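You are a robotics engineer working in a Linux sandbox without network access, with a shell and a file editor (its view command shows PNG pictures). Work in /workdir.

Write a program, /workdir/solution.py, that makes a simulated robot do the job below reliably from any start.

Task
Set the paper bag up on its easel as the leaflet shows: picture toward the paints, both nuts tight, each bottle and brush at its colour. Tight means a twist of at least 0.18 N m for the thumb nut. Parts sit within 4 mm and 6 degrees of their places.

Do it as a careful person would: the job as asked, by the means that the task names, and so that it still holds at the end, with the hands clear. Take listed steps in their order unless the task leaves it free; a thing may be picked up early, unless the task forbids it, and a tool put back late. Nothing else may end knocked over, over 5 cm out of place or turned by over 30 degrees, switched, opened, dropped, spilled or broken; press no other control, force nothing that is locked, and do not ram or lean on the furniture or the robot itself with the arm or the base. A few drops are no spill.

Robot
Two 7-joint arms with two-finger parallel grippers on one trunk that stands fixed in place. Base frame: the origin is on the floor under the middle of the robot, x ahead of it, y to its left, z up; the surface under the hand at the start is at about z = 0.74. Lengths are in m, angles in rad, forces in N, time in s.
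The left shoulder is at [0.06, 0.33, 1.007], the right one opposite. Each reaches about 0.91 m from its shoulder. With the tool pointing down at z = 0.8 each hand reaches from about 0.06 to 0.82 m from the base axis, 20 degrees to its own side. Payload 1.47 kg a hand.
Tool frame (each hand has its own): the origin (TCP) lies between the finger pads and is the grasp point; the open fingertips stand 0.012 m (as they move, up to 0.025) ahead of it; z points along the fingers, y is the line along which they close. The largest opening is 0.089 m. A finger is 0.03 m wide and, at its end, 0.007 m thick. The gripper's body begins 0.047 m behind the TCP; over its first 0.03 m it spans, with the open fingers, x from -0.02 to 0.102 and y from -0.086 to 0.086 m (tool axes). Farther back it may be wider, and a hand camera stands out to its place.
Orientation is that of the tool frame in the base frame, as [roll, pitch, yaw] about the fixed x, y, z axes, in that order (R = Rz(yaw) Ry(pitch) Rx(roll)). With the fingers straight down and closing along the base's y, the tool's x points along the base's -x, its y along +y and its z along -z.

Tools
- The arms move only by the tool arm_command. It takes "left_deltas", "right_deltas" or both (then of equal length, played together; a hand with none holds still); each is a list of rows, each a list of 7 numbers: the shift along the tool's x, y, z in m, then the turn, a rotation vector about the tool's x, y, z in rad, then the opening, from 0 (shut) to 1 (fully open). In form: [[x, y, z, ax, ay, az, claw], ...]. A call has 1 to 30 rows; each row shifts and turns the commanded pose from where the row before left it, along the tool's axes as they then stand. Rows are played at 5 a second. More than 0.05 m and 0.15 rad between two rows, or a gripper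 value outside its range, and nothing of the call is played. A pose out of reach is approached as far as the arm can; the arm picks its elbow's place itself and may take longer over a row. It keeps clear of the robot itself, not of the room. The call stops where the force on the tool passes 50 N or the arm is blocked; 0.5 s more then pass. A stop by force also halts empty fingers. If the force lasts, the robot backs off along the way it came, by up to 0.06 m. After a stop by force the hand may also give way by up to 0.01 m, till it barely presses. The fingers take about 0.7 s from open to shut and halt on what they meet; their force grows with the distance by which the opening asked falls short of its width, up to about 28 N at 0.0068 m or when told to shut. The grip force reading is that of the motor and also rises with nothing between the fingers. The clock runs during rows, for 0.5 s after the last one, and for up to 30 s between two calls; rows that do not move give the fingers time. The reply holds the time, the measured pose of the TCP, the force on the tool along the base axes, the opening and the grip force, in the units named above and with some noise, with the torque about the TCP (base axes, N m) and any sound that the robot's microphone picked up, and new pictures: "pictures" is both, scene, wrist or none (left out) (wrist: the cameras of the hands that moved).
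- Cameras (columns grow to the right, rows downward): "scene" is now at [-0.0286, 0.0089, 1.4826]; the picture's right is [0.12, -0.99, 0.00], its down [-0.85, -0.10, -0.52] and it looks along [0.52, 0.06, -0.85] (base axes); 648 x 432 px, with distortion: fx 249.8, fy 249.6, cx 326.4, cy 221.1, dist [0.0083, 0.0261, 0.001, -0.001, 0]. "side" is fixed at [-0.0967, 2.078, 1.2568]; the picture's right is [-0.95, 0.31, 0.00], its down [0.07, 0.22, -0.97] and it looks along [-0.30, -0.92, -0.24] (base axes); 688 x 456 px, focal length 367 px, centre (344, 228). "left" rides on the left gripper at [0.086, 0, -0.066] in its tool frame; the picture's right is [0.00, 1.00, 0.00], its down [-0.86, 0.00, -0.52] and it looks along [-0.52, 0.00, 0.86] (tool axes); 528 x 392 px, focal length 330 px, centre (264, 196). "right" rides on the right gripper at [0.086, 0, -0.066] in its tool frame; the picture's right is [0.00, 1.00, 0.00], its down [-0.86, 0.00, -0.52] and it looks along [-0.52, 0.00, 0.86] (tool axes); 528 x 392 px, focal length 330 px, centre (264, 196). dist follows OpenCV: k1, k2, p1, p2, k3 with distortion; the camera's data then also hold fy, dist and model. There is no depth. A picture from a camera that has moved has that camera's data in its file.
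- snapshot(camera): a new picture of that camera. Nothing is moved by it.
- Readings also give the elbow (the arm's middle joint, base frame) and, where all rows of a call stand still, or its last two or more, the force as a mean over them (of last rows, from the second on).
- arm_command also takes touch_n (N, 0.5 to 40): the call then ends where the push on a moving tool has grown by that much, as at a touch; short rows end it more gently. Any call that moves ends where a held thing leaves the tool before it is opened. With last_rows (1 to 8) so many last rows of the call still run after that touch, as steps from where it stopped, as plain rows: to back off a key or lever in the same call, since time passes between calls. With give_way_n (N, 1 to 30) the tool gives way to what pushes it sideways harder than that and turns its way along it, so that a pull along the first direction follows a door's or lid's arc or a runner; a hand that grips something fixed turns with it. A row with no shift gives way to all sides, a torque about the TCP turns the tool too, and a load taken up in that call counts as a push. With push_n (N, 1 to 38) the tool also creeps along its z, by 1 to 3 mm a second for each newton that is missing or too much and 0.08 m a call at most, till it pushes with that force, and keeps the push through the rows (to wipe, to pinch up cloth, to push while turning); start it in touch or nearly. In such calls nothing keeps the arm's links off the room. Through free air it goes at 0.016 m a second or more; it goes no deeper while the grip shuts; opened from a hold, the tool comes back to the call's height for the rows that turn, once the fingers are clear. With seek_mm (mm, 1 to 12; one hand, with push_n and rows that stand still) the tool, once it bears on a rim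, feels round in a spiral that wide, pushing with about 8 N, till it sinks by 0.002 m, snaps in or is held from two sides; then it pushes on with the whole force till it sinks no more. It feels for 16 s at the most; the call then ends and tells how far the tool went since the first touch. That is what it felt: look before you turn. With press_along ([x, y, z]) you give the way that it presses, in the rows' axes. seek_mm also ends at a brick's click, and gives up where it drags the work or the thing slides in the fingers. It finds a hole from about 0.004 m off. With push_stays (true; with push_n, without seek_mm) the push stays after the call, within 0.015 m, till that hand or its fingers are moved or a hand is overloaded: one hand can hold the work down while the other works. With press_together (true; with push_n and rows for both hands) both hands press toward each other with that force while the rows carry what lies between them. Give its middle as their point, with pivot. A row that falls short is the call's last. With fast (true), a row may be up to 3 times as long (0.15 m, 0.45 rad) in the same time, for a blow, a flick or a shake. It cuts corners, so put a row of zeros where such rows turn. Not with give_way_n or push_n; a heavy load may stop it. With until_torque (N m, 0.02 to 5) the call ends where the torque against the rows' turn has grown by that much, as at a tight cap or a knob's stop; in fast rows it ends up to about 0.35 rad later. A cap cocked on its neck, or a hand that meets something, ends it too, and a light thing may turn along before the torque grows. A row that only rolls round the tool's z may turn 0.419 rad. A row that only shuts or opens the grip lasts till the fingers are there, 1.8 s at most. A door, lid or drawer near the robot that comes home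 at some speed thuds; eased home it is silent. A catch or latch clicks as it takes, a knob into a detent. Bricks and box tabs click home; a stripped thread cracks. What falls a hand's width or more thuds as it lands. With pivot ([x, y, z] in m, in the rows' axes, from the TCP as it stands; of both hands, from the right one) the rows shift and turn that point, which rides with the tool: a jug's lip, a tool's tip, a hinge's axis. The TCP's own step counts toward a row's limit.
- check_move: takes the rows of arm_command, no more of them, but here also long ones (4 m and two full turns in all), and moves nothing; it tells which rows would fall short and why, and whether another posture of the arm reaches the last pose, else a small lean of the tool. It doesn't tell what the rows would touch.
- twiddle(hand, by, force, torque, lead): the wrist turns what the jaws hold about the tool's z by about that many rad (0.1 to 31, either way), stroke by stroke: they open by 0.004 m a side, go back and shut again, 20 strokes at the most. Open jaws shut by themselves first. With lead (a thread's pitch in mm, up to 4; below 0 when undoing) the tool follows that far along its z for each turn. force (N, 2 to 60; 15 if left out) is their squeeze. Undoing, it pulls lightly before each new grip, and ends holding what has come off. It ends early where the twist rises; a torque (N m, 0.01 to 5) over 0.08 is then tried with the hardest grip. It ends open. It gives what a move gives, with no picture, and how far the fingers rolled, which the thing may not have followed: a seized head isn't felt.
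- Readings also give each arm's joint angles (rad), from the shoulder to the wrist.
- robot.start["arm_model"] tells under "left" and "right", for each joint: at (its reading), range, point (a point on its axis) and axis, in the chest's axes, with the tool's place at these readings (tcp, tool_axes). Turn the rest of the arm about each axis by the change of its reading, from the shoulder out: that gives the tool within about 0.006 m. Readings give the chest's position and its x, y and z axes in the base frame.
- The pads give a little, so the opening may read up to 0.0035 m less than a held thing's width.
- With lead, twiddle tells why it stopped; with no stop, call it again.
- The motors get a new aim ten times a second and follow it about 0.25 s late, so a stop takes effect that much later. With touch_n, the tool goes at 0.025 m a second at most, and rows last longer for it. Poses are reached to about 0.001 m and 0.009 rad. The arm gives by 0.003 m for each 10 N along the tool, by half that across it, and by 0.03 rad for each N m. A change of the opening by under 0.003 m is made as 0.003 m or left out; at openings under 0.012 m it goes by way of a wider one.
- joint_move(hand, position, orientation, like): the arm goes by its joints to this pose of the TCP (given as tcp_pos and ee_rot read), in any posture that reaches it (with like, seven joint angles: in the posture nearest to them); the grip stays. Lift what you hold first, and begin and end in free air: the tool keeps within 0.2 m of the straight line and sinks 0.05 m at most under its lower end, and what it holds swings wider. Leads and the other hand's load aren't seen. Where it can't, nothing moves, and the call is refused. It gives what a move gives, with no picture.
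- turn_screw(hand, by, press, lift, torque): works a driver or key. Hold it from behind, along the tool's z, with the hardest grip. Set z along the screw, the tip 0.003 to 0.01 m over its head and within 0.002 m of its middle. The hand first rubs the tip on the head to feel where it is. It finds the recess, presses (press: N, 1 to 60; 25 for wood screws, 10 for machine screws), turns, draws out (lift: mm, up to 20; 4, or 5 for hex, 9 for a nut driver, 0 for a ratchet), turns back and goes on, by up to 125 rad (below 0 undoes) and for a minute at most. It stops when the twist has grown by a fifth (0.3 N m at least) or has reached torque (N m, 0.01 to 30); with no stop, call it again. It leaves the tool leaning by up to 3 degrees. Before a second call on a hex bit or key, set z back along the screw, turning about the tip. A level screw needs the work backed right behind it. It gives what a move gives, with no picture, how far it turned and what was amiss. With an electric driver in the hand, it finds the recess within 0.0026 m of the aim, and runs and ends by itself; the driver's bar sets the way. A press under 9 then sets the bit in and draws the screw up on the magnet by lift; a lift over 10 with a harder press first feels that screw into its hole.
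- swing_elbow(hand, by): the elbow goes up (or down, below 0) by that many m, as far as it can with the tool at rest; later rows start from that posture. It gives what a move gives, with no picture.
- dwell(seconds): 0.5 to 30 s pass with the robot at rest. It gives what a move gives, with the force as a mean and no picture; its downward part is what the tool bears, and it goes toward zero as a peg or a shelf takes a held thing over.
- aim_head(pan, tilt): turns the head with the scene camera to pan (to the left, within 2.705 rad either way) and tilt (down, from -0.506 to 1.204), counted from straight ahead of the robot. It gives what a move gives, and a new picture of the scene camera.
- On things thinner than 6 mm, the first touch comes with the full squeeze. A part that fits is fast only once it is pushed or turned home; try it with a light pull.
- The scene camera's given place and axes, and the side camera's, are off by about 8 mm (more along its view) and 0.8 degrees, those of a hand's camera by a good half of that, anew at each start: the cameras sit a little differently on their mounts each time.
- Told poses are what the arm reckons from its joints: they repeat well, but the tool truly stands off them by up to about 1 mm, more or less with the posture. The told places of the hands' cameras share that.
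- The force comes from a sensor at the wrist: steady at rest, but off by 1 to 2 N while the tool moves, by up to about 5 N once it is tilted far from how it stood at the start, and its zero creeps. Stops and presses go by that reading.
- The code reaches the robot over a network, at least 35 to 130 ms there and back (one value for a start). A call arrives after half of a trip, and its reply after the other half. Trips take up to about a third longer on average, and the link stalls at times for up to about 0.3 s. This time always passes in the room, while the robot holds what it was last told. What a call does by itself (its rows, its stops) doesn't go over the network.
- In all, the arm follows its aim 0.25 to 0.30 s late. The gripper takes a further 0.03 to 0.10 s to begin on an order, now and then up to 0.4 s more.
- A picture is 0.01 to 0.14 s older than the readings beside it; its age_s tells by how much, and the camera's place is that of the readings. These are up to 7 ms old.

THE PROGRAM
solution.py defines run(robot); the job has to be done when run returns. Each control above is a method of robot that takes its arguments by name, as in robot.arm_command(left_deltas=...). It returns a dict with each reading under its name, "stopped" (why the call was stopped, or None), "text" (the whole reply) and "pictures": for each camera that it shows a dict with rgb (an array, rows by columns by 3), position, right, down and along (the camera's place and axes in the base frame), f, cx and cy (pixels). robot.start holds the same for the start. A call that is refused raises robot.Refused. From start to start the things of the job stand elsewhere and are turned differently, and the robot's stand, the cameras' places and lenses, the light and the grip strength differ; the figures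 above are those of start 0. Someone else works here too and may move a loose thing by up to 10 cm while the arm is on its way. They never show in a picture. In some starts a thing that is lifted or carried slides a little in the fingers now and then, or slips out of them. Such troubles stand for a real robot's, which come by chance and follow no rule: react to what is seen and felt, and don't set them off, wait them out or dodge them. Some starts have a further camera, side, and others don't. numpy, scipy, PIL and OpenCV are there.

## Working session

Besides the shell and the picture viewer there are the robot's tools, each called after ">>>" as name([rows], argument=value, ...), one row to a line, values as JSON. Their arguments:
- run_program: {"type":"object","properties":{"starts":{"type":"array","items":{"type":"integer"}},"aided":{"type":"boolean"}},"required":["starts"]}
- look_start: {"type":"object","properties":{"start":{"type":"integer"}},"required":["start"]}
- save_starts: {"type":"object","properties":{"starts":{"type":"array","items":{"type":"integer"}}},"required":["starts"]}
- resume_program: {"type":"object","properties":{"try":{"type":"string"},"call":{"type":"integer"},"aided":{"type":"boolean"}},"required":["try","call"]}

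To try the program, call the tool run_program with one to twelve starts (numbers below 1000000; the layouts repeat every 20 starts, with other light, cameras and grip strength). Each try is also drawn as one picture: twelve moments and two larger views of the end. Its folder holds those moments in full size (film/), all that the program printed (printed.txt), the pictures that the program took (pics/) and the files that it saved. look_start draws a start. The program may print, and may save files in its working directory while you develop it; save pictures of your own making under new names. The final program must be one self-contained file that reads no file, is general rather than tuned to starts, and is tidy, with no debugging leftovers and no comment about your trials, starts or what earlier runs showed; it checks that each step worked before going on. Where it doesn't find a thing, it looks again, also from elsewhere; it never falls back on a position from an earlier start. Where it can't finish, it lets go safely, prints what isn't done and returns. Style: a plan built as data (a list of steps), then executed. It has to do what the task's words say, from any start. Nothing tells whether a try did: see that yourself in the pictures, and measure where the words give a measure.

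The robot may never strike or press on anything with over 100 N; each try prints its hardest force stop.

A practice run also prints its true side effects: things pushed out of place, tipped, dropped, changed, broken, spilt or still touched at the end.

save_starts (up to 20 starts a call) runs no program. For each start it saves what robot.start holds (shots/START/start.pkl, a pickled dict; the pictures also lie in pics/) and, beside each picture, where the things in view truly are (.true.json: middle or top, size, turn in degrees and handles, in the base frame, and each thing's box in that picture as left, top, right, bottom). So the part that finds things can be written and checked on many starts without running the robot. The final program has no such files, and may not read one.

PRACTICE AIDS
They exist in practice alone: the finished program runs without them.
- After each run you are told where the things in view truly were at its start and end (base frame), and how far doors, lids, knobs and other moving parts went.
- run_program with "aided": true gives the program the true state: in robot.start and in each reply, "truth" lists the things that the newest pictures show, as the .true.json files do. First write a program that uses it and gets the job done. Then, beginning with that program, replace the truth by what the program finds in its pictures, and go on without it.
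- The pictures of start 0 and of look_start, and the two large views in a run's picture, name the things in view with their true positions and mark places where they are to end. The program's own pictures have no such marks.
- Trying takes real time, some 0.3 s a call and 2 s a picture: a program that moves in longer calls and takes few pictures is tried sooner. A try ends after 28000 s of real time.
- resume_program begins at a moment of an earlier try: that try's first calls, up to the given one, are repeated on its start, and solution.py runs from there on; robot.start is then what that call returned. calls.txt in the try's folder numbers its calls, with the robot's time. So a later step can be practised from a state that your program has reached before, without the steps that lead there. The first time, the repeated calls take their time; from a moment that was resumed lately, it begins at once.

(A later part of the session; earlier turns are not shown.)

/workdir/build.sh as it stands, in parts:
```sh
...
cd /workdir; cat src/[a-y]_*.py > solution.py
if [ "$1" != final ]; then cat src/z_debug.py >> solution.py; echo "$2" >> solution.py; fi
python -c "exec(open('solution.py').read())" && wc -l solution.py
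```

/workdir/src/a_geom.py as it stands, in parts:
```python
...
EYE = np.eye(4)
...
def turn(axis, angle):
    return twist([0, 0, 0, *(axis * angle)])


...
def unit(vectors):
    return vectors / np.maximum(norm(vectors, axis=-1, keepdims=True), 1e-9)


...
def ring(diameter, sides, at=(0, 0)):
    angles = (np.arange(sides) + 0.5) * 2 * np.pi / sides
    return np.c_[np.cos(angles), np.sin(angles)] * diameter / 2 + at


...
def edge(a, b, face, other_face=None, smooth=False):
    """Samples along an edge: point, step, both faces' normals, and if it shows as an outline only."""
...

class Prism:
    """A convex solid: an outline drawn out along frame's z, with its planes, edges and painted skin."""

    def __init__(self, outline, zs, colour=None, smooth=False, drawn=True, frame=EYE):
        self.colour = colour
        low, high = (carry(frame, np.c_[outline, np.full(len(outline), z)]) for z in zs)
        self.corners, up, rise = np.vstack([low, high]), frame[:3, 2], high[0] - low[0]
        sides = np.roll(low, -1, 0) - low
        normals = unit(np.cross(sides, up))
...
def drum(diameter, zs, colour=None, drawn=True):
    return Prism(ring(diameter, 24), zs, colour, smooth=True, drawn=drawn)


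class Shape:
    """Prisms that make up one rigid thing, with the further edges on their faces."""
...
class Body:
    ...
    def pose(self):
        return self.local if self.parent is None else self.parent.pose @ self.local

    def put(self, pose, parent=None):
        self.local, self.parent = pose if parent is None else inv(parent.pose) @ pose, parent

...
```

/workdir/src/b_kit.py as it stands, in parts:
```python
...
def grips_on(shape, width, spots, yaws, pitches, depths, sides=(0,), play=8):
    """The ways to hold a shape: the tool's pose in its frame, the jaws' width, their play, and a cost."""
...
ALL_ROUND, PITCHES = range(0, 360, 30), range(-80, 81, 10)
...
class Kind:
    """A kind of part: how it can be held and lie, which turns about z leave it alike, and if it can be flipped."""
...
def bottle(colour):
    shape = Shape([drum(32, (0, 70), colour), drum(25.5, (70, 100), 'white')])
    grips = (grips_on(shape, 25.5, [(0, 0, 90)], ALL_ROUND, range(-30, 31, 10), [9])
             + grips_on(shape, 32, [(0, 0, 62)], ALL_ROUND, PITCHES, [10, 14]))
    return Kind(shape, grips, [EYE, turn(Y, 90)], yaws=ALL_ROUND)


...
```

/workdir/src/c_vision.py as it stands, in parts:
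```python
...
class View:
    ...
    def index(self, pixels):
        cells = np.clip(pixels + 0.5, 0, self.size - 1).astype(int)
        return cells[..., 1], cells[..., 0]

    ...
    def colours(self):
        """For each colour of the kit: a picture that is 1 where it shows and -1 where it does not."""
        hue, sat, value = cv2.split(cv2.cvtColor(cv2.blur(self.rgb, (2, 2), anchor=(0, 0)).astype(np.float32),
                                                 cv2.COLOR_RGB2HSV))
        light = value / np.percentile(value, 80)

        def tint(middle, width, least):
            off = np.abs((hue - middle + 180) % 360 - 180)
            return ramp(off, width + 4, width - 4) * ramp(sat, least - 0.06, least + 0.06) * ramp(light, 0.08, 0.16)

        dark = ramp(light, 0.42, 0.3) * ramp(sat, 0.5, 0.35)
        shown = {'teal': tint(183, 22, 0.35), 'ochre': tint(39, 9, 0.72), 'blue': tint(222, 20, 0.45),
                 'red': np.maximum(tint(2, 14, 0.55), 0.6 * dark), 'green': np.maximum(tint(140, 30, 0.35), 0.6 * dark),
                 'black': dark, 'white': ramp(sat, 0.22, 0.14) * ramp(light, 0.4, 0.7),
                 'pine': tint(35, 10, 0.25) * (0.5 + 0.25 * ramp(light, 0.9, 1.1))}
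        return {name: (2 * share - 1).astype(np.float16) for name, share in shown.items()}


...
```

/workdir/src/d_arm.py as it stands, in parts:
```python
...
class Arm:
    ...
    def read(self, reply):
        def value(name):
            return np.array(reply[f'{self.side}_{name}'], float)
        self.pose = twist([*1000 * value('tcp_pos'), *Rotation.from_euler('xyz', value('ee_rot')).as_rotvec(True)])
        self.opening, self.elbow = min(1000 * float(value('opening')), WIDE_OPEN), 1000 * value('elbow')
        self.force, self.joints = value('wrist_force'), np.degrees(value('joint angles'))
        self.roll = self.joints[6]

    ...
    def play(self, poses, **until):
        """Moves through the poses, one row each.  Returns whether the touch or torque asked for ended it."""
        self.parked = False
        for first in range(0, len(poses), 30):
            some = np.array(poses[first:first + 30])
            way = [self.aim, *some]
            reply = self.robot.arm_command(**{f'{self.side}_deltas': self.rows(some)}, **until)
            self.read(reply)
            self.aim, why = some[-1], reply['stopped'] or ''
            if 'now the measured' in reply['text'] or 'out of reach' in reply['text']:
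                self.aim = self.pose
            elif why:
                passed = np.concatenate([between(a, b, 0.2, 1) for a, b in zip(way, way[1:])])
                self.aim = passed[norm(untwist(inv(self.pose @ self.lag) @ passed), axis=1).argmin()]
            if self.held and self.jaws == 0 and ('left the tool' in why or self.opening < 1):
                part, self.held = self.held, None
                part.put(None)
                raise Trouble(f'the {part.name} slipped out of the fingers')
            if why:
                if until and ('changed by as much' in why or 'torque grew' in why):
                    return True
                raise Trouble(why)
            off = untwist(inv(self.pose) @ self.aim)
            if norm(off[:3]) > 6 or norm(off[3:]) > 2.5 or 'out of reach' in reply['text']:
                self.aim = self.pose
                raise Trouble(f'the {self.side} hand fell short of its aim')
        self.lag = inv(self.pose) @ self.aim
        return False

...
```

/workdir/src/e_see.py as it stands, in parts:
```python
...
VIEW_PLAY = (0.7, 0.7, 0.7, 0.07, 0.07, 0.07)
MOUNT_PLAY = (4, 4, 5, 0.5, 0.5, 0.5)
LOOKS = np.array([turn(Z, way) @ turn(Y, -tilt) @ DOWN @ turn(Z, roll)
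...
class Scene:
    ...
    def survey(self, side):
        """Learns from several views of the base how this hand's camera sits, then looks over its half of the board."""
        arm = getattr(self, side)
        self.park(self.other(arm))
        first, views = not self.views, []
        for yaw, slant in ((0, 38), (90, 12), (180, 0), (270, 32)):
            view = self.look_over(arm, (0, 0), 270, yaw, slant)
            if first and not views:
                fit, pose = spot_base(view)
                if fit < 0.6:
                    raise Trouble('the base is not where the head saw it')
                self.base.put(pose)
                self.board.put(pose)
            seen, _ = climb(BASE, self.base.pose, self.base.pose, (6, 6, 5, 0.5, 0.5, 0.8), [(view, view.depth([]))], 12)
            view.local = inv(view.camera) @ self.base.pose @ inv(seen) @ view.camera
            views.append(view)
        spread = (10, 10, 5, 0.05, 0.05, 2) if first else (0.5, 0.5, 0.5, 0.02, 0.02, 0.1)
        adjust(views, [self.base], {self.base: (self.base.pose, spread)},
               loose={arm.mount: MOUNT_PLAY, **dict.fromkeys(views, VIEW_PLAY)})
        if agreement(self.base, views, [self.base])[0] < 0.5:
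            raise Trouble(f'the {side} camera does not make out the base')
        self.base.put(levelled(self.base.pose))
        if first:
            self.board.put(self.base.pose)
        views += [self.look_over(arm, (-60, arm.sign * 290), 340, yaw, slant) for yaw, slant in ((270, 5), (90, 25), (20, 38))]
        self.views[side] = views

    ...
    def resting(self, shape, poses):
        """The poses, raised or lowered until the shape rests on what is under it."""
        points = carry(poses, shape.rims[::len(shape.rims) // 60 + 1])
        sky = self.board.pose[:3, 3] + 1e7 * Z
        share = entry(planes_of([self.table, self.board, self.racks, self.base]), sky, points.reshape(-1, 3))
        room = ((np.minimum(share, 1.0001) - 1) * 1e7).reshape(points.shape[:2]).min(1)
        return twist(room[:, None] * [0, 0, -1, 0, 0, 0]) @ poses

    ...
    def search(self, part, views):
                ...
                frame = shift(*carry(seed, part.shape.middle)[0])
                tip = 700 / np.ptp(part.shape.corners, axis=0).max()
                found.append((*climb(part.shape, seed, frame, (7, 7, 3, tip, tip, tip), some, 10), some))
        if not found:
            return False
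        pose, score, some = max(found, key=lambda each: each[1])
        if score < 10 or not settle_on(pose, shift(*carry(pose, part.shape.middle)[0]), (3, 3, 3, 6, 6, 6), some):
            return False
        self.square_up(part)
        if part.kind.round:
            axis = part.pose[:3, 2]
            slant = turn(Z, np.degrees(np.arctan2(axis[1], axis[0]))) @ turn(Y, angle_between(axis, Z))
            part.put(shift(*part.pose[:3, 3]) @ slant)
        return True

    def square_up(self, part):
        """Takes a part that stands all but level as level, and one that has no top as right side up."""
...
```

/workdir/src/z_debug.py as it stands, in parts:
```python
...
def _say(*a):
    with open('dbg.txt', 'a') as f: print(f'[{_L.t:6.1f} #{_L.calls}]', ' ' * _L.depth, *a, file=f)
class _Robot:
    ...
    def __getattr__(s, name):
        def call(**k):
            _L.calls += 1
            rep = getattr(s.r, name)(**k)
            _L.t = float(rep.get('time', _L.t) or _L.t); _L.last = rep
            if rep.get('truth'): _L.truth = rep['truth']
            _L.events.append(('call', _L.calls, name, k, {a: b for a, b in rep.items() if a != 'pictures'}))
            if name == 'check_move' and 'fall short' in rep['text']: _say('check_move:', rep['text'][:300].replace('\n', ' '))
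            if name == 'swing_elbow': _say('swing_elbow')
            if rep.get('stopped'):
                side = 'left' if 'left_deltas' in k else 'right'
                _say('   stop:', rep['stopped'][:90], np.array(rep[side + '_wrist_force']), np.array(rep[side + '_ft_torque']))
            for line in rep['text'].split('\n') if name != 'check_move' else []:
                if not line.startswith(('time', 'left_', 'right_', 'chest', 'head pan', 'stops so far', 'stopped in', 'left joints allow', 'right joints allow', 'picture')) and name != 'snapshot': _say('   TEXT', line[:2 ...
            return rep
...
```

View /workdir/v/a.png

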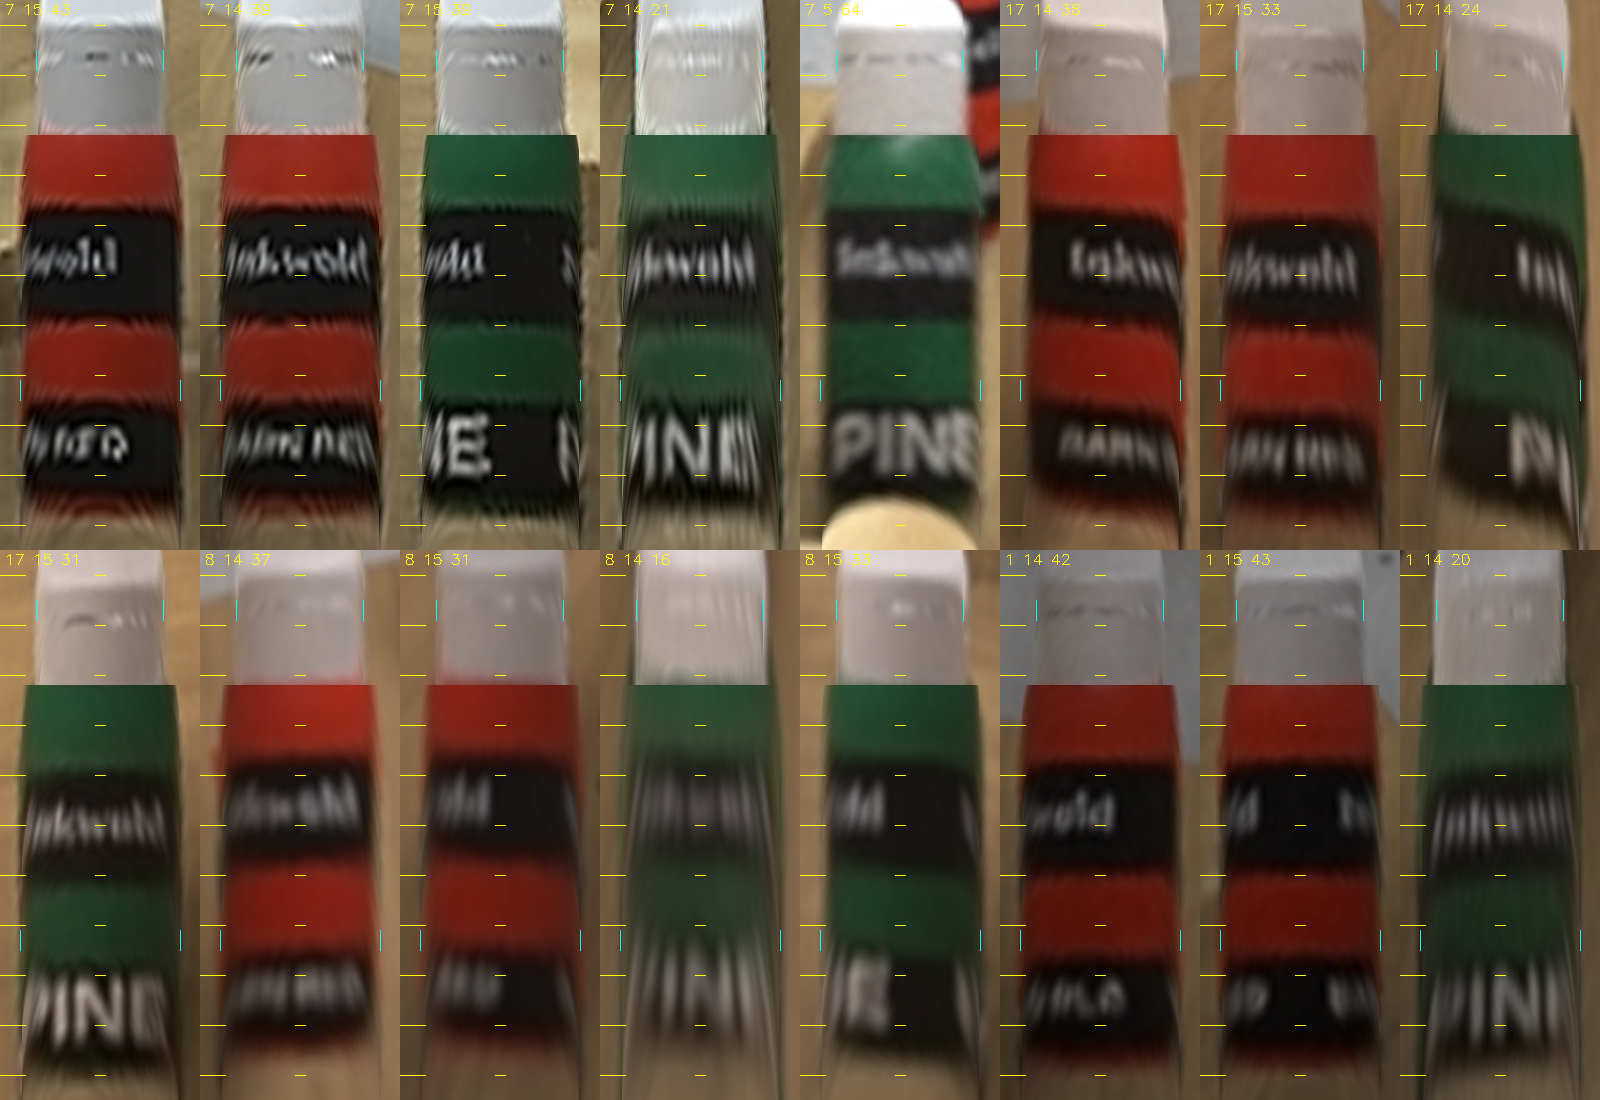

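```bash
cd /workdir; python - <<'E'
p='src/b_kit.py'; s=open(p).read()
old=s[s.index("    shape = Shape([drum(32, (0, 70)"):s.index("    return Kind(shape, grips, [EYE, turn(Y, 90)], yaws=ALL_ROUND)")]
new='''    shape = Shape([drum(31.6, (24, 41.5), colour), drum(31.6, (2, 24), 'black'), drum(31.6, (41.5, 63), 'black'),
                   drum(31.6, (63, 72), colour), drum(28, (72, 78), drawn=False), drum(25, (78, 99.5), 'white'),
                   drum(29, (0, 2), drawn=False)], [band(31.6, z) for z in (6.5, 24, 41.5, 63)] + [band(25, 79)])
    grips = (grips_on(shape, 25, [(0, 0, 90)], ALL_ROUND, range(-30, 31, 10), [8])
             + grips_on(shape, 31.6, [(0, 0, 60)], ALL_ROUND, PITCHES, [10, 14]))
'''
s=s.replace(old,new)
open(p,'w').write(s)
p='src/a_geom.py'; s=open(p).read()
s=s.replace('''class Prism:''','''def band(diameter, z):
    """Edge samples round a drum, where its colour changes."""
    corners = ring(diameter, 24)
    return np.vstack([edge((*a, z), (*b, z), unit(np.r_[a + b, 0])) for a, b in zip(corners, np.roll(corners, -1, 0))])


class Prism:''',1)
open(p,'w').write(s)
p='src/c_vision.py'; s=open(p).read()
s=s.replace("'red': np.maximum(tint(2, 14, 0.55), 0.6 * dark), 'green': np.maximum(tint(140, 30, 0.35), 0.6 * dark),","'red': tint(2, 14, 0.55), 'green': tint(135, 35, 0.3),")
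open(p,'w').write(s)
p='src/e_see.py'; s=open(p).read()
s=s.replace("spread = (10, 10, 5, 0.05, 0.05, 2) if first else (0.5, 0.5, 0.5, 0.02, 0.02, 0.1)","spread = (10, 10, 0.3, 0.05, 0.05, 2) if first else (0.5, 0.5, 0.2, 0.02, 0.02, 0.1)")
s=s.replace("MOUNT_PLAY = (4, 4, 5, 0.5, 0.5, 0.5)","MOUNT_PLAY = (4, 4, 7, 0.5, 0.5, 0.5)")
s=s.replace("""        self.square_up(part)
        if part.kind.round:""","""        self.square_up(part)
        rested = self.resting(part.shape, part.pose[None])[0]
        if abs(rested[2, 3] - part.pose[2, 3]) < 3:
            part.put(rested)
        if part.kind.round:""")
open(p,'w').write(s)
p='src/d_arm.py'; s=open(p).read()
s=s.replace("""            if why:
                if until and ('changed by as much' in why or 'torque grew' in why):
                    return True
""","""            if why:
                if until and ('changed by as much' in why or 'torque grew' in why):
                    return True
                if 'left the tool' in why:
                    return False
""")
open(p,'w').write(s)
p='src/z_debug.py'; s=open(p).read()
s=s.replace("and name != 'snapshot'","and name not in ('snapshot', 'swing_elbow')").replace("            if name == 'swing_elbow': _say('swing_elbow')\n","")
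open(p,'w').write(s)
E
export OMP_NUM_THREADS=1; (python t8.py 011_start{0,1,3,7,8} > /tmp/a.txt 2>&1 &); python t8.py 011_start{10,16,17,18}; sleep 40; cat /tmp/a.txt; ./build.sh dev "ATTEMPTS = 3"
```

```text
011_start10 43s [-0.29  0.4  -0.07] ['bag [-0.6  1.1 -1.1] tilt 1-0', 'bar [-0.4  0.8 -1.4] tilt 0+0', 'left nut [ 0.8 -0.1 -1.6] tilt 0+0', 'right nut [ 1.1 -0.1 -1.6] tilt 0+0', 'red bottle [ 1.   0.5 -1.8] tilt 0+0', 'green bottle [ 0.7  0.7 -1.8] tilt 0+0', 'black brush [ 0.9  1.8 -1.6] tilt 0+0', 'blue brush [ 1.1  0.9 -1.4] tilt 0+0']
011_start16 43s [ 0.07 -0.49 -0.03] ['green bottle [-0.   1.4 -1.1] tilt 0+0']
011_start17 44s [ 0.33  0.14 -0.18] ['black brush [-1.   1.3  0.4] tilt 0+1']
011_start18 43s [ 0.13  0.13 -0.02] []
011_start0 41s [ 0.33 -0.12  0.17] ['right upright [ 0.5 -0.8  2.2] tilt 0+0', 'left upright [ 0.7 -0.7  1.9] tilt 0+0', 'bag [ 0.8 -1.1  2. ] tilt 1-0', 'bar [ 0.9 -0.2  2. ] tilt 0+0', 'left nut [0.9 0.8 1.9] tilt 0+0', 'right nut [0.2 0.7 2.9] tilt 90-1', 'red bottle [0.1 0.6 1.7] tilt 0+0', 'green bottle [0.2 0.7 1.7] tilt 0+0', 'black brush [1.1 0.1 2.1] tilt 0+0', 'blue brush [1.4 0.1 2.1] tilt 0+0']
011_start1 46s [-0.04  0.06  0.04] []
011_start3 41s [-0.07 -0.13  0.21] []
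011_start7 41s [-0.2  -0.01  0.02] []
1672 solution.py
```

>>> run_program(starts=[12,0,7,18,3], aided=true)

```text
start 12: the program ran to its end; ended at 417 s after 283 calls; force stops 0; side effects: none; picture: runs/012_start12/film.png
truly, at the start (base frame, m): grooved upright middle [0.443, 0.371, 0.859], turned -90.0 degrees; grooved upright middle [0.443, 0.281, 0.859], turned -90.0 degrees; half painted gift bag middle [0.55, 0.326, 0.86], turned -90.0 degrees; slotted bar middle [0.353, 0.326, 0.754], turned -90.0 degrees; barn red craft bottle middle [0.404, -0.254, 0.799], turned -122.0 degrees; pine craft bottle middle [0.407, -0.14, 0.799], turned 61.0 degrees; black mop brush middle [0.548, -0.269, 0.828], turned -90.0 degrees; blue mop brush middle [0.548, -0.189, 0.828], turned -90.0 degrees; thumb nut middle [0.298, -0.117, 0.756], turned 68.0 degrees; thumb nut middle [0.3, -0.305, 0.756], turned 106.0 degrees; easel base middle [0.478, 0.046, 0.764], turned -90.0 degrees; easel work board middle [0.458, 0.046, 0.755], turned -90.0 degrees; bag easel leaflet middle [0.824, -0.047, 0.873], turned -102.0 degrees
truly, at the end (base frame, m): grooved upright middle [0.513, 0.119, 0.865], turned -90.0 degrees; grooved upright middle [0.513, -0.027, 0.865], turned -90.0 degrees; half painted gift bag middle [0.55, 0.326, 0.86], turned -90.0 degrees; slotted bar middle [0.353, 0.326, 0.754], turned -90.0 degrees; barn red craft bottle middle [0.443, 0.146, 0.809], turned -93.0 degrees; pine craft bottle middle [0.443, 0.086, 0.809], turned 82.0 degrees; black mop brush middle [0.443, -0.009, 0.834], turned -27.0 degrees; blue mop brush middle [0.443, -0.059, 0.834], turned -86.0 degrees; thumb nut middle [0.298, -0.117, 0.756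], turned 68.0 degrees; thumb nut middle [0.3, -0.305, 0.756], turned 106.0 degrees
Trying to stand the left upright: the left upright cannot be gripped where it is
Trying to stand the left upright: the left upright cannot be gripped where it is
Trying to stand the left upright: the left upright cannot be gripped where it is
Trying to stand the green bottle: the fingers met something on the way to the green bottle
Trying to stand the green bottle: the fingers missed the green bottle
Trying to stand the green bottle: the fingers missed the green bottle
Not done: stand the left upright, slide the bag in, lay the bar on, screw on the left nut, screw on the right nut, stand the green bottle.

start 0: the program ran to its end; ended at 330 s after 224 calls; force stops 0; side effects: none; picture: runs/012_start0/film.png
truly, at the start (base frame, m): grooved upright middle [0.393, 0.371, 0.859], turned -90.0 degrees; grooved upright middle [0.393, 0.281, 0.859], turned -90.0 degrees; half painted gift bag middle [0.5, 0.326, 0.86], turned -90.0 degrees; slotted bar middle [0.303, 0.326, 0.754], turned -90.0 degrees; barn red craft bottle middle [0.373, -0.326, 0.799], turned -84.0 degrees; pine craft bottle middle [0.381, -0.129, 0.799], turned -117.0 degrees; black mop brush middle [0.498, -0.269, 0.828], turned -90.0 degrees; blue mop brush middle [0.498, -0.189, 0.828], turned -90.0 degrees; thumb nut middle [0.318, -0.212, 0.756], turned -132.0 degrees; thumb nut middle [0.229, -0.265, 0.753], turned 98.0 degrees; easel base middle [0.428, 0.046, 0.764], turned -90.0 degrees; easel work board middle [0.408, 0.046, 0.755], turned -90.0 degrees
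truly, at the end (base frame, m): grooved upright middle [0.393, 0.371, 0.859], turned -90.0 degrees; grooved upright middle [0.458, -0.133, 0.781], turned 90.0 degrees; half painted gift bag middle [0.5, 0.326, 0.86], turned -90.0 degrees; slotted bar middle [0.303, 0.326, 0.754], turned -90.0 degrees; barn red craft bottle middle [0.393, 0.145, 0.809], turned -27.0 degrees; pine craft bottle middle [0.393, 0.085, 0.809], turned -88.0 degrees; black mop brush middle [0.393, -0.009, 0.834], turned -57.0 degrees; blue mop brush middle [0.393, -0.059, 0.834], turned -58.0 degrees; thumb nut middle [0.318, -0.212, 0.756], turned -132.0 degrees; thumb nut middle [0.229, -0.265, 0.753], turned 98.0 degrees
Trying to stand the right upright: the right upright cannot be gripped where it is
Trying to stand the right upright: the right upright cannot be gripped where it is
Trying to stand the right upright: the right upright cannot be gripped where it is
Not done: stand the right upright, stand the left upright, slide the bag in, lay the bar on, screw on the left nut, screw on the right nut.

start 7: the program ran to its end; ended at 518 s after 337 calls; force stops 0; side effects: easel black is still touched; picture: runs/012_start7/film.png
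truly, at the start (base frame, m): grooved upright middle [0.643, 0.271, 0.859], turned -90.0 degrees; grooved upright middle [0.643, 0.181, 0.859], turned -90.0 degrees; half painted gift bag middle [0.75, 0.226, 0.86], turned -90.0 degrees; slotted bar middle [0.586, 0.245, 0.754], turned 95.0 degrees; barn red craft bottle middle [0.69, -0.374, 0.799], turned 104.0 degrees; pine craft bottle middle [0.683, -0.244, 0.799], turned 110.0 degrees; black mop brush middle [0.748, -0.369, 0.828], turned -90.0 degrees; blue mop brush middle [0.748, -0.289, 0.828], turned -90.0 degrees; thumb nut middle [0.56, -0.248, 0.756], turned 152.0 degrees; thumb nut middle [0.573, -0.373, 0.756], turned 127.0 degrees; easel base middle [0.678, -0.054, 0.764], turned -90.0 degrees; easel work board middle [0.658, -0.054, 0.755], turned -90.0 degrees
truly, at the end (base frame, m): grooved upright middle [0.713, 0.019, 0.865], turned -90.0 degrees; grooved upright middle [0.713, -0.127, 0.865], turned -90.0 degrees; half painted gift bag middle [0.569, -0.066, 0.771], turned -85.0 degrees; slotted bar middle [0.586, 0.245, 0.754], turned 95.0 degrees; barn red craft bottle middle [0.643, 0.046, 0.809], turned 164.0 degrees; pine craft bottle middle [0.643, -0.014, 0.809], turned 108.0 degrees; black mop brush middle [0.749, -0.369, 0.828], turned -92.0 degrees; blue mop brush middle [0.748, -0.289, 0.828], turned -90.0 degrees; thumb nut middle [0.56, -0.248, 0.756], turned 152.0 degrees; thumb nut middle [0.573, -0.373, 0.756], turned 127.0 degrees; easel base middle [0.678, -0.054, 0.764], turned -90.0 degrees; easel work board middle [0.658, -0.054, 0.755], turned -90.0 degrees; bag easel leaflet middle [0.988, -0.239, 0.873], turned -101.0 degrees
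Trying to slide the bag in: the bag cannot be gripped where it is
Trying to slide the bag in: the bag cannot be gripped where it is
Trying to slide the bag in: the bag cannot be gripped where it is
Trying to stand the black brush: the black brush has slid too far in the fingers
Trying to stand the black brush: the right hand has no clear way
Trying to stand the black brush: the right hand fell short of its aim
Trying to stand the blue brush: the left hand fell short of its aim
Trying to stand the blue brush: the left hand fell short of its aim
Trying to stand the blue brush: the right hand fell short of its aim
Trying to look the easel over: the left hand fell short of its aim
Trying to look the easel over: the left hand fell short of its aim
Trying to look the easel over: the right hand fell short of its aim
Trying to take the hands clear: the black brush has slid too far in the fingers
Trying to take the hands clear: the right hand fell short of its aim
Trying to take the hands clear: the right hand fell short of its aim
Not done: slide the bag in, lay the bar on, screw on the left nut, screw on the right nut, stand the black brush, stand the blue brush, look the easel over, take the hands clear.

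start 18: the program ran to its end; ended at 424 s after 277 calls; force stops 0; side effects: easel bag is still touched; picture: runs/012_start18/film.png
truly, at the start (base frame, m): grooved upright middle [0.543, 0.421, 0.859], turned -90.0 degrees; grooved upright middle [0.543, 0.331, 0.859], turned -90.0 degrees; half painted gift bag middle [0.65, 0.376, 0.86], turned -90.0 degrees; slotted bar middle [0.453, 0.376, 0.754], turned -90.0 degrees; barn red craft bottle middle [0.604, -0.378, 0.756], turned 0.0 degrees; pine craft bottle middle [0.515, -0.138, 0.799], turned 25.0 degrees; black mop brush middle [0.648, -0.219, 0.828], turned -90.0 degrees; blue mop brush middle [0.648, -0.139, 0.828], turned -90.0 degrees; thumb nut middle [0.4, -0.198, 0.756], turned 72.0 degrees; thumb nut middle [0.488, -0.284, 0.756], turned 6.0 degrees; easel base middle [0.578, 0.096, 0.764], turned -90.0 degrees; easel work board middle [0.558, 0.096, 0.755], turned -90.0 degrees
truly, at the end (base frame, m): grooved upright middle [0.613, 0.17, 0.865], turned -90.0 degrees; grooved upright middle [0.614, -0.076, 0.782], turned 90.0 degrees; half painted gift bag middle [0.648, 0.4, 0.896], turned -92.0 degrees; slotted bar middle [0.453, 0.376, 0.754], turned -90.0 degrees; barn red craft bottle middle [0.543, 0.197, 0.809], turned 101.0 degrees; pine craft bottle middle [0.543, 0.137, 0.809], turned 25.0 degrees; black mop brush middle [0.529, 0.049, 0.847], turned 179.0 degrees; blue mop brush middle [0.545, -0.314, 0.755], turned -136.0 degrees; thumb nut middle [0.4, -0.198, 0.756], turned 72.0 degrees; thumb nut middle [0.488, -0.284, 0.756], turned 6.0 degrees; easel base middle [0.578, 0.096, 0.764], turned -90.0 degrees; easel work board middle [0.558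, 0.096, 0.755], turned -90.0 degrees; painted t-shirt middle [0.727, 0.673, 0.772], its own corners (two of the hem, then the upper outer ends) [[0.722, 0.752, 0.741], [0.731, 0.68, 0.741], [0.629, 0.624, 0.741], [0.804, 0.728, 0.741]], the middle of its top edge [0.705, 0.59, 0.745], 20% lying open
Trying to slide the bag in: the bag has slid too far in the fingers
Trying to slide the bag in: the left hand has no clear way
Trying to slide the bag in: the left hand has no clear way
Trying to stand the black brush: the black brush has slid too far in the fingers
No second view of the black brush: the left hand finds no place to go to
Trying to stand the black brush: the black brush cannot be gripped where it is
Trying to stand the black brush: the black brush cannot be gripped where it is
No second view of the blue brush: the left hand finds no place to go to
Trying to stand the blue brush: the blue brush cannot be gripped where it is
Trying to stand the blue brush: the blue brush cannot be gripped where it is
Trying to stand the blue brush: the blue brush cannot be gripped where it is
The right upright does not show at its place.
Trying to take the hands clear: the left hand fell short of its aim
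Trying to take the hands clear: the left hand fell short of its aim
Trying to take the hands clear: the left hand fell short of its aim
Not done: slide the bag in, lay the bar on, screw on the left nut, screw on the right nut, stand the black brush, stand the blue brush, take the hands clear.

start 3: the program ran to its end; ended at 426 s after 290 calls; force stops 0; side effects: none; picture: runs/012_start3/film.png
truly, at the start (base frame, m): grooved upright middle [0.493, 0.371, 0.859], turned -90.0 degrees; grooved upright middle [0.493, 0.281, 0.859], turned -90.0 degrees; half painted gift bag middle [0.6, 0.326, 0.86], turned -90.0 degrees; slotted bar middle [0.648, 0.346, 0.754], turned 91.0 degrees; barn red craft bottle middle [0.457, -0.239, 0.799], turned -141.0 degrees; pine craft bottle middle [0.462, -0.176, 0.799], turned -66.0 degrees; black mop brush middle [0.598, -0.269, 0.828], turned -90.0 degrees; blue mop brush middle [0.598, -0.189, 0.828], turned -90.0 degrees; thumb nut middle [0.336, -0.216, 0.752], turned -159.0 degrees; thumb nut middle [0.378, -0.322, 0.756], turned -4.0 degrees; painted t-shirt middle [0.677, 0.623, 0.772], its own corners (two of the hem, then the upper outer ends) [[0.672, 0.702, 0.741], [0.681, 0.63, 0.741], [0.579, 0.574, 0.741], [0.754, 0.678, 0.741]], the middle of its top edge [0.655, 0.539, 0.745], 20% lying open; easel base middle [0.528, 0.046, 0.764], turned -90.0 degrees; easel work board middle [0.508, 0.046, 0.755], turned -90.0 degrees
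truly, at the end (base frame, m): grooved upright middle [0.563, 0.119, 0.865], turned -90.0 degrees; grooved upright middle [0.563, -0.027, 0.865], turned -89.0 degrees; half painted gift bag middle [0.6, 0.326, 0.86], turned -90.0 degrees; slotted bar middle [0.648, 0.346, 0.754], turned 91.0 degrees; barn red craft bottle middle [0.494, 0.146, 0.809], turned -112.0 degrees; pine craft bottle middle [0.493, 0.086, 0.809], turned -39.0 degrees; black mop brush middle [0.493, -0.009, 0.834], turned 3.0 degrees; blue mop brush middle [0.492, -0.069, 0.854], turned 122.0 degrees; thumb nut middle [0.336, -0.216, 0.752], turned -160.0 degrees; thumb nut middle [0.378, -0.322, 0.756], turned -4.0 degrees
Trying to stand the left upright: the left upright cannot be gripped where it is
Trying to stand the left upright: the left upright cannot be gripped where it is
Trying to stand the left upright: the left upright cannot be gripped where it is
Trying to stand the black brush: the black brush has slid too far in the fingers
Trying to stand the blue brush: the blue brush has slid too far in the fingers
Trying to stand the blue brush: the blue brush cannot be gripped where it is
Trying to stand the blue brush: the blue brush cannot be gripped where it is
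Not done: stand the left upright, slide the bag in, lay the bar on, screw on the left nut, screw on the right nut, stand the blue brush.
```

```bash
cd /workdir; sed -n '/take_stock/,$p' runs/012_start12/dbg.txt | cut -c1-215 | sed 's/; the commanded.*measured//; s/ cpu [0-9.]*$//; s/stopped in row//' | head -48
```

```text
[  61.7 #50]  take_stock -> [-0.24  0.21 -0.01 -0.   -0.   -0.04]
[  61.7 #50]  install right upright
[  61.7 #50]   pick right upright left tilt 0 cam [ 0. -1.  0.] slack 293 roll -83 bend 57 at [  0.   0. 157.]
[  98.2 #56]    resight -> True right upright [16] [-35.1 234.5   3.8   0.    0.    1.3] err [-0.3 -0.5 -0.2] true tilt 0 yaw -90.0
[ 106.6 #61]   pick -> opening 23.9
[ 106.6 #61]   lower_into right upright left tilt 0 cam [ 0. -1.  0.] slack 116 roll -52 bend 65 final True at [ 35.  -73.5  10.    0.    0.    0. ]
[ 110.6 #64]     gauge -> True right upright [17] [ 36.5 -77.2  41.7  -2.2  -0.1   0.1] err [ 0.6 -1.  -1.4] true tilt 0 yaw -90.0 sd [0.59 0.43 0.41 0.08 0.14 0.18] nudge [-0.14  0.06 -0.18]
[ 110.6 #64]    measure_held -> unsure 0.58 off [ 1.48 -3.7  31.65 -2.23 -0.09  0.11] hold [   3.9     0.    183.76  125.85 -126.46   -2.2 ]
[ 112.2 #65]    steer -> False to [ 0. -0. 32.] at [ 0.75  0.92 31.03] F [-0.6  0.4 -1.1]
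[ 113.5 #66]    steer -> False to [ 0. -0. 23.] at [-0.55  0.92 24.03] F [-0.5  0.  -0.6]
[ 113.5 #67]     gauge -> True right upright [18] [ 34.8 -72.1  34.4   0.2  -0.1   0.1] err [-0.3 -0.5 -1.6] true tilt 2 yaw -90.0 sd [0.52 0.39 0.35 0.08 0.34 0.15] nudge [-0.08  0.04  0.02]
[ 113.5 #67]    measure_held -> unsure 1.11 off [-0.19  1.43 24.45  0.19 -0.11  0.1 ] hold [   3.53   -0.19  183.36  125.92 -126.58   -2.39]
[ 115.3 #68]    steer -> False to [ 0.  -0.  21.5] at [-0.51 -1.3  21.32] F [-0.5  0.3 -0.6]
[ 117.3 #69]        stop:  6 (left hand): the force on the tool changed by as much as was asked; the c [-1.   0.2  0. ] [-0.04 -0.08  0.01]
[ 117.3 #69]    steer -> True to [ 0. -0. 16.] at [ 0.41  0.13 17.95] F [-1.   0.2  0. ]
[ 118.5 #70]    steer -> False to [ 0.41  0.13 23.95] at [ 1.01  0.25 23.95] F [-0.7  0.2 -0.6]
[ 119.3 #71]    steer -> False to [-1.  0. 23.] at [-0.19  0.25 23.55] F [-0.7  0.2 -0.6]
[ 121.9 #72]        stop:  8 (left hand): the force on the tool changed by as much as was asked; the c [-0.4  0.2  0.5] [-0.04 -0.11  0.  ]
[ 121.9 #72]    steer -> True to [-1.  0. 16.] at [-0.87 -0.05 18.15] F [-0.4  0.2  0.5]
[ 123.2 #73]    steer -> False to [-0.87 -0.05 24.15] at [-2.05 -0.03 24.44] F [-0.3  0.7 -0.9]
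[ 124.2 #74]    steer -> False to [ 1. -0. 23.] at [ 1.5   0.05 22.75] F [-0.7  0.3 -1. ]
[ 126.4 #75]        stop:  7 (left hand): the force on the tool changed by as much as was asked; the c [-1.1  0.6  0.4] [-0.1 -0.1  0. ]
[ 126.4 #75]    steer -> True to [ 1. -0. 16.] at [ 0.91 -0.45 18.15] F [-1.1  0.6  0.4]
[ 127.6 #76]    steer -> False to [ 0.91 -0.45 24.15] at [ 0.91 -0.65 23.65] F [-0.7  0.5 -0.9]
[ 128.4 #77]    steer -> False to [-0.5  -0.87 23.  ] at [ 0.21 -0.55 23.55] F [-0.7  0.3 -0.9]
[ 131.5 #80]    watch -> right tilt 18 cam [-0.8  0.5 -0.3] slack 332 roll -94 bend 36
[ 131.5 #82]     gauge -> True right upright [20, 21] [ 35.  -69.8  34.6   2.    0.    0.1] err [ 0.1  0.7 -0.5] true tilt 2 yaw -90.0 sd [0.44 0.35 0.27 0.07 0.13 0.14] nudge [-0.07  0.36  0.23]
[ 131.5 #82]    measure_held -> unsure 0.46 off [-0.    3.7  24.58  2.03  0.02  0.09] hold [  -1.13    0.07  182.53  126.83 -127.46   -0.16]
[ 134.1 #83]    steer -> False to [ 0.  -0.  21.5] at [-1.14 -0.05 21.3 ] F [-0.7  0.4 -0.7]
[ 135.9 #84]    steer -> False to [ 0. -0. 16.] at [-0.57 -0.04 16.1 ] F [-0.7  0.6 -0.6]
[ 137.3 #85]    steer -> False to [ 0. -0.  3.] at [ 0.31 -0.23  2.8 ] F [-0.6  0.2 -0.5]
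[ 139.3 #86]        stop:  6 (left hand): the force on the tool changed by as much as was asked; the c [-0.5  0.1  0.3] [-0.01 -0.05  0.01]
[ 139.3 #86]    steer -> True to [-0.  0. -3.] at [ 0.21 -0.33 -0.5 ] F [-0.5  0.1  0.3]
[ 143.2 #91]    gauge -> True right upright [22, 23] [ 35.5 -74.2   9.9  -0.4  -0.1  -0.9] err [ 0.6 -0.2 -0.2] true tilt 0 yaw -90.0 sd [0.17 0.16 0.55 0.16 0.1  0.34] nudge [-0.15  0.22  0.24]
[ 143.2 #91]   confirm -> True right upright
[ 143.2 #91]  install left upright
[ 143.2 #91]   pick left upright left tilt 0 cam [ 1. -0.  0.] slack 294 roll -6 bend 57 at [  0.   0. 157.]
[ 151.9 #96]    resight -> True left upright [24] [-33.5 325.6   3.6   0.    0.   -2.6] err [ 0.2  0.7 -0.4] true tilt 0 yaw -90.0
[ 160.6 #101]   pick -> opening 23.9
[ 160.6 #101]   lower_into left upright left tilt 0 cam [ 1.  0. -0.] slack 188 roll 25 bend 60 final True at [35.  73.5 10.  -0.  -0.  -0. ]
[ 164.2 #104]     gauge -> True left upright [25] [38.7 75.2 41.9  0.3 -1.1  0.2] err [ 1.4 -0.1 -1.1] true tilt 1 yaw -89.0 sd [0.56 0.43 0.35 0.11 0.14 0.25] nudge [-0.04  0.16 -0.14]
[ 164.2 #104]    measure_held -> unsure 0.61 off [ 3.67  1.7  31.94  0.29 -1.1   0.21] hold [   3.63   -0.38  182.58 -179.91    0.6     2.  ]
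[ 166.0 #107]     gauge -> True left upright [26] [39.1 76.3 43.   0.6 -1.1  0.3] err [ 2.9  0.2 -1.1] true tilt 1 yaw -89.0 sd [0.58 0.43 0.35 0.1  0.14 0.24] nudge [-0.05  0.12 -0.06]
[ 166.0 #107]    measure_held -> unsure 0.58 off [ 4.11  2.79 32.98  0.57 -1.09  0.28] hold [   7.2    -1.59  182.13 -179.49    0.78    3.77]
[ 167.7 #110]     gauge -> True left upright [27] [39.2 74.8 42.8  0.3 -1.2  0.4] err [ 3.8  1.2 -1.3] true tilt 2 yaw -89.0 sd [0.58 0.43 0.39 0.1  0.14 0.25] nudge [-0.02  0.09 -0.05]
[ 167.7 #110]    measure_held -> unsure 0.58 off [ 4.15  1.29 32.76  0.26 -1.19  0.44] hold [  10.56   -1.96  182.49 -179.29    0.97    5.27]
[ 169.4 #113]     gauge -> True left upright [28] [23.9 72.1 44.8 -0.5  3.5 -0.1] err [-0.6  0.1 -0.5] true tilt 4 yaw -90.0 sd [0.55 0.43 0.34 0.08 0.13 0.23] nudge [ 0.15  0.13 -0.13]
[ 169.4 #113]    measure_held -> unsure 0.58 off [-11.05  -1.39  34.77  -0.48   3.52  -0.11] hold [ -0.39   0.26 182.24 179.98  -0.77   0.03]
```

```bash
cd /workdir; sed -n '/take_stock/,$p' runs/012_start0/dbg.txt | cut -c1-215 | sed 's/; the commanded.*measured//; s/ cpu [0-9.]*$//; s/stopped in row//' | head -26
```

```text
[  60.3 #50]  take_stock -> [ 0.23 -0.23  0.01 -0.   -0.    0.17]
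[  60.3 #50]  install right upright
[  60.3 #50]   pick right upright left tilt 0 cam [ 0. -1.  0.] slack 335 roll -82 bend 58 at [  0.   0. 157.]
[  96.4 #56]    resight -> True right upright [16] [-36.3 234.3   4.    0.    0.    1.2] err [-0.  -0.2 -0. ] true tilt 0 yaw -90.0
[ 104.5 #61]   pick -> opening 24.0
[ 104.5 #61]   lower_into right upright left tilt 0 cam [-0. -1. -0.] slack 152 roll -49 bend 63 final True at [ 35.  -73.5  10.    0.    0.    0. ]
[ 108.8 #64]     gauge -> True right upright [17] [ 34.  -77.9  43.9  -2.5   0.3   0.2] err [ 0.1 -0.3 -2.2] true tilt 0 yaw -90.0 sd [0.56 0.43 0.34 0.08 0.14 0.21] nudge [ 0.17 -0.28  0.57]
[ 108.8 #64]    measure_held -> unsure 0.58 off [-1.03 -4.43 33.87 -2.49  0.26  0.19] hold [   4.42    1.41  184.13  125.66 -126.28   -2.1 ]
[ 110.3 #67]     gauge -> True right upright [18] [ 35.9 -78.3  44.1  -1.8   0.1   0.2] err [ 0.8 -1.9 -2.9] true tilt 2 yaw -90.0 sd [0.59 0.43 0.37 0.08 0.16 0.22] nudge [-0.08 -0.15 -0.1 ]
[ 110.3 #67]    measure_held -> unsure 0.59 off [ 0.91 -4.81 34.1  -1.82  0.13  0.24] hold [   9.69    1.7   184.64  124.82 -125.29   -3.81]
[ 112.0 #70]     gauge -> True right upright [19] [ 36.2 -74.   46.1   0.   -0.2   0.1] err [ 0.6 -1.8 -1.9] true tilt 4 yaw -90.0 sd [0.58 0.43 0.35 0.08 0.17 0.22] nudge [ 0.08 -0.09 -0.08]
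[ 112.0 #70]    measure_held -> unsure 0.63 off [ 1.16 -0.46 36.06  0.04 -0.21  0.08] hold [   9.39    1.09  184.    124.89 -125.35   -3.78]
[ 113.5 #71]    steer -> False to [ 0. -0. 32.] at [-1.9   0.64 31.16] F [ 0.   0.1 -0.5]
[ 114.7 #72]    steer -> False to [ 0. -0. 23.] at [ 1.09 -0.06 23.66] F [-0.2 -0.3 -0.6]
[ 114.7 #73]     gauge -> True right upright [20] [ 36.  -74.8  33.6  -0.4  -0.1   0.1] err [ 0.5 -3.  -2.4] true tilt 4 yaw -90.0 sd [0.53 0.39 0.32 0.08 0.14 0.17] nudge [-0.07 -0.13  0.03]
[ 114.7 #73]    measure_held -> unsure 0.53 off [ 1.03 -1.32 23.61 -0.36 -0.09  0.05] hold [  10.65    1.33  183.95  124.75 -125.07   -4.2 ]
[ 116.2 #74]    steer -> False to [ 0.  -0.  21.5] at [ 0.53 -1.05 21.12] F [ 0.1 -0.3 -0.7]
[ 118.2 #75]        stop:  6 (left hand): the force on the tool changed by as much as was asked; the c [ 0.  -0.2  0.1] [0.06 0.   0.  ]
[ 118.2 #75]    steer -> True to [ 0. -0. 16.] at [-0.7   1.21 17.45] F [ 0.  -0.2  0.1]
[ 119.4 #76]    steer -> False to [-0.7   1.21 23.45] at [-0.54  0.83 23.24] F [ 0.  -0.5 -0.8]
[ 120.1 #77]    steer -> False to [-1. -0. 23.] at [-1.64  0.73 23.34] F [ 0.   0.  -0.6]
[ 122.3 #78]    steer -> False to [-1. -0. 16.] at [-0.43  1.06 17.56] F [-0.1 -0.3  1.3]
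[ 123.3 #79]        stop:  3 (left hand): the force on the tool changed by as much as was asked; the c [ 0.  -0.7  0.2] [0.06 0.01 0.  ]
[ 123.3 #79]    steer -> True to [-1. -0.  3.] at [-0.53  0.42 17.44] F [ 0.  -0.7  0.2]
[ 124.5 #80]    steer -> False to [-1.   -0.5  21.44] at [-0.97 -2.05 21.61] F [ 0.  -0.3 -0.7]
[ 125.8 #81]        stop:  4 (left hand): the force on the tool changed by as much as was asked; the c [ 0.3 -0.1  1. ] [0.07 0.04 0.01]
```

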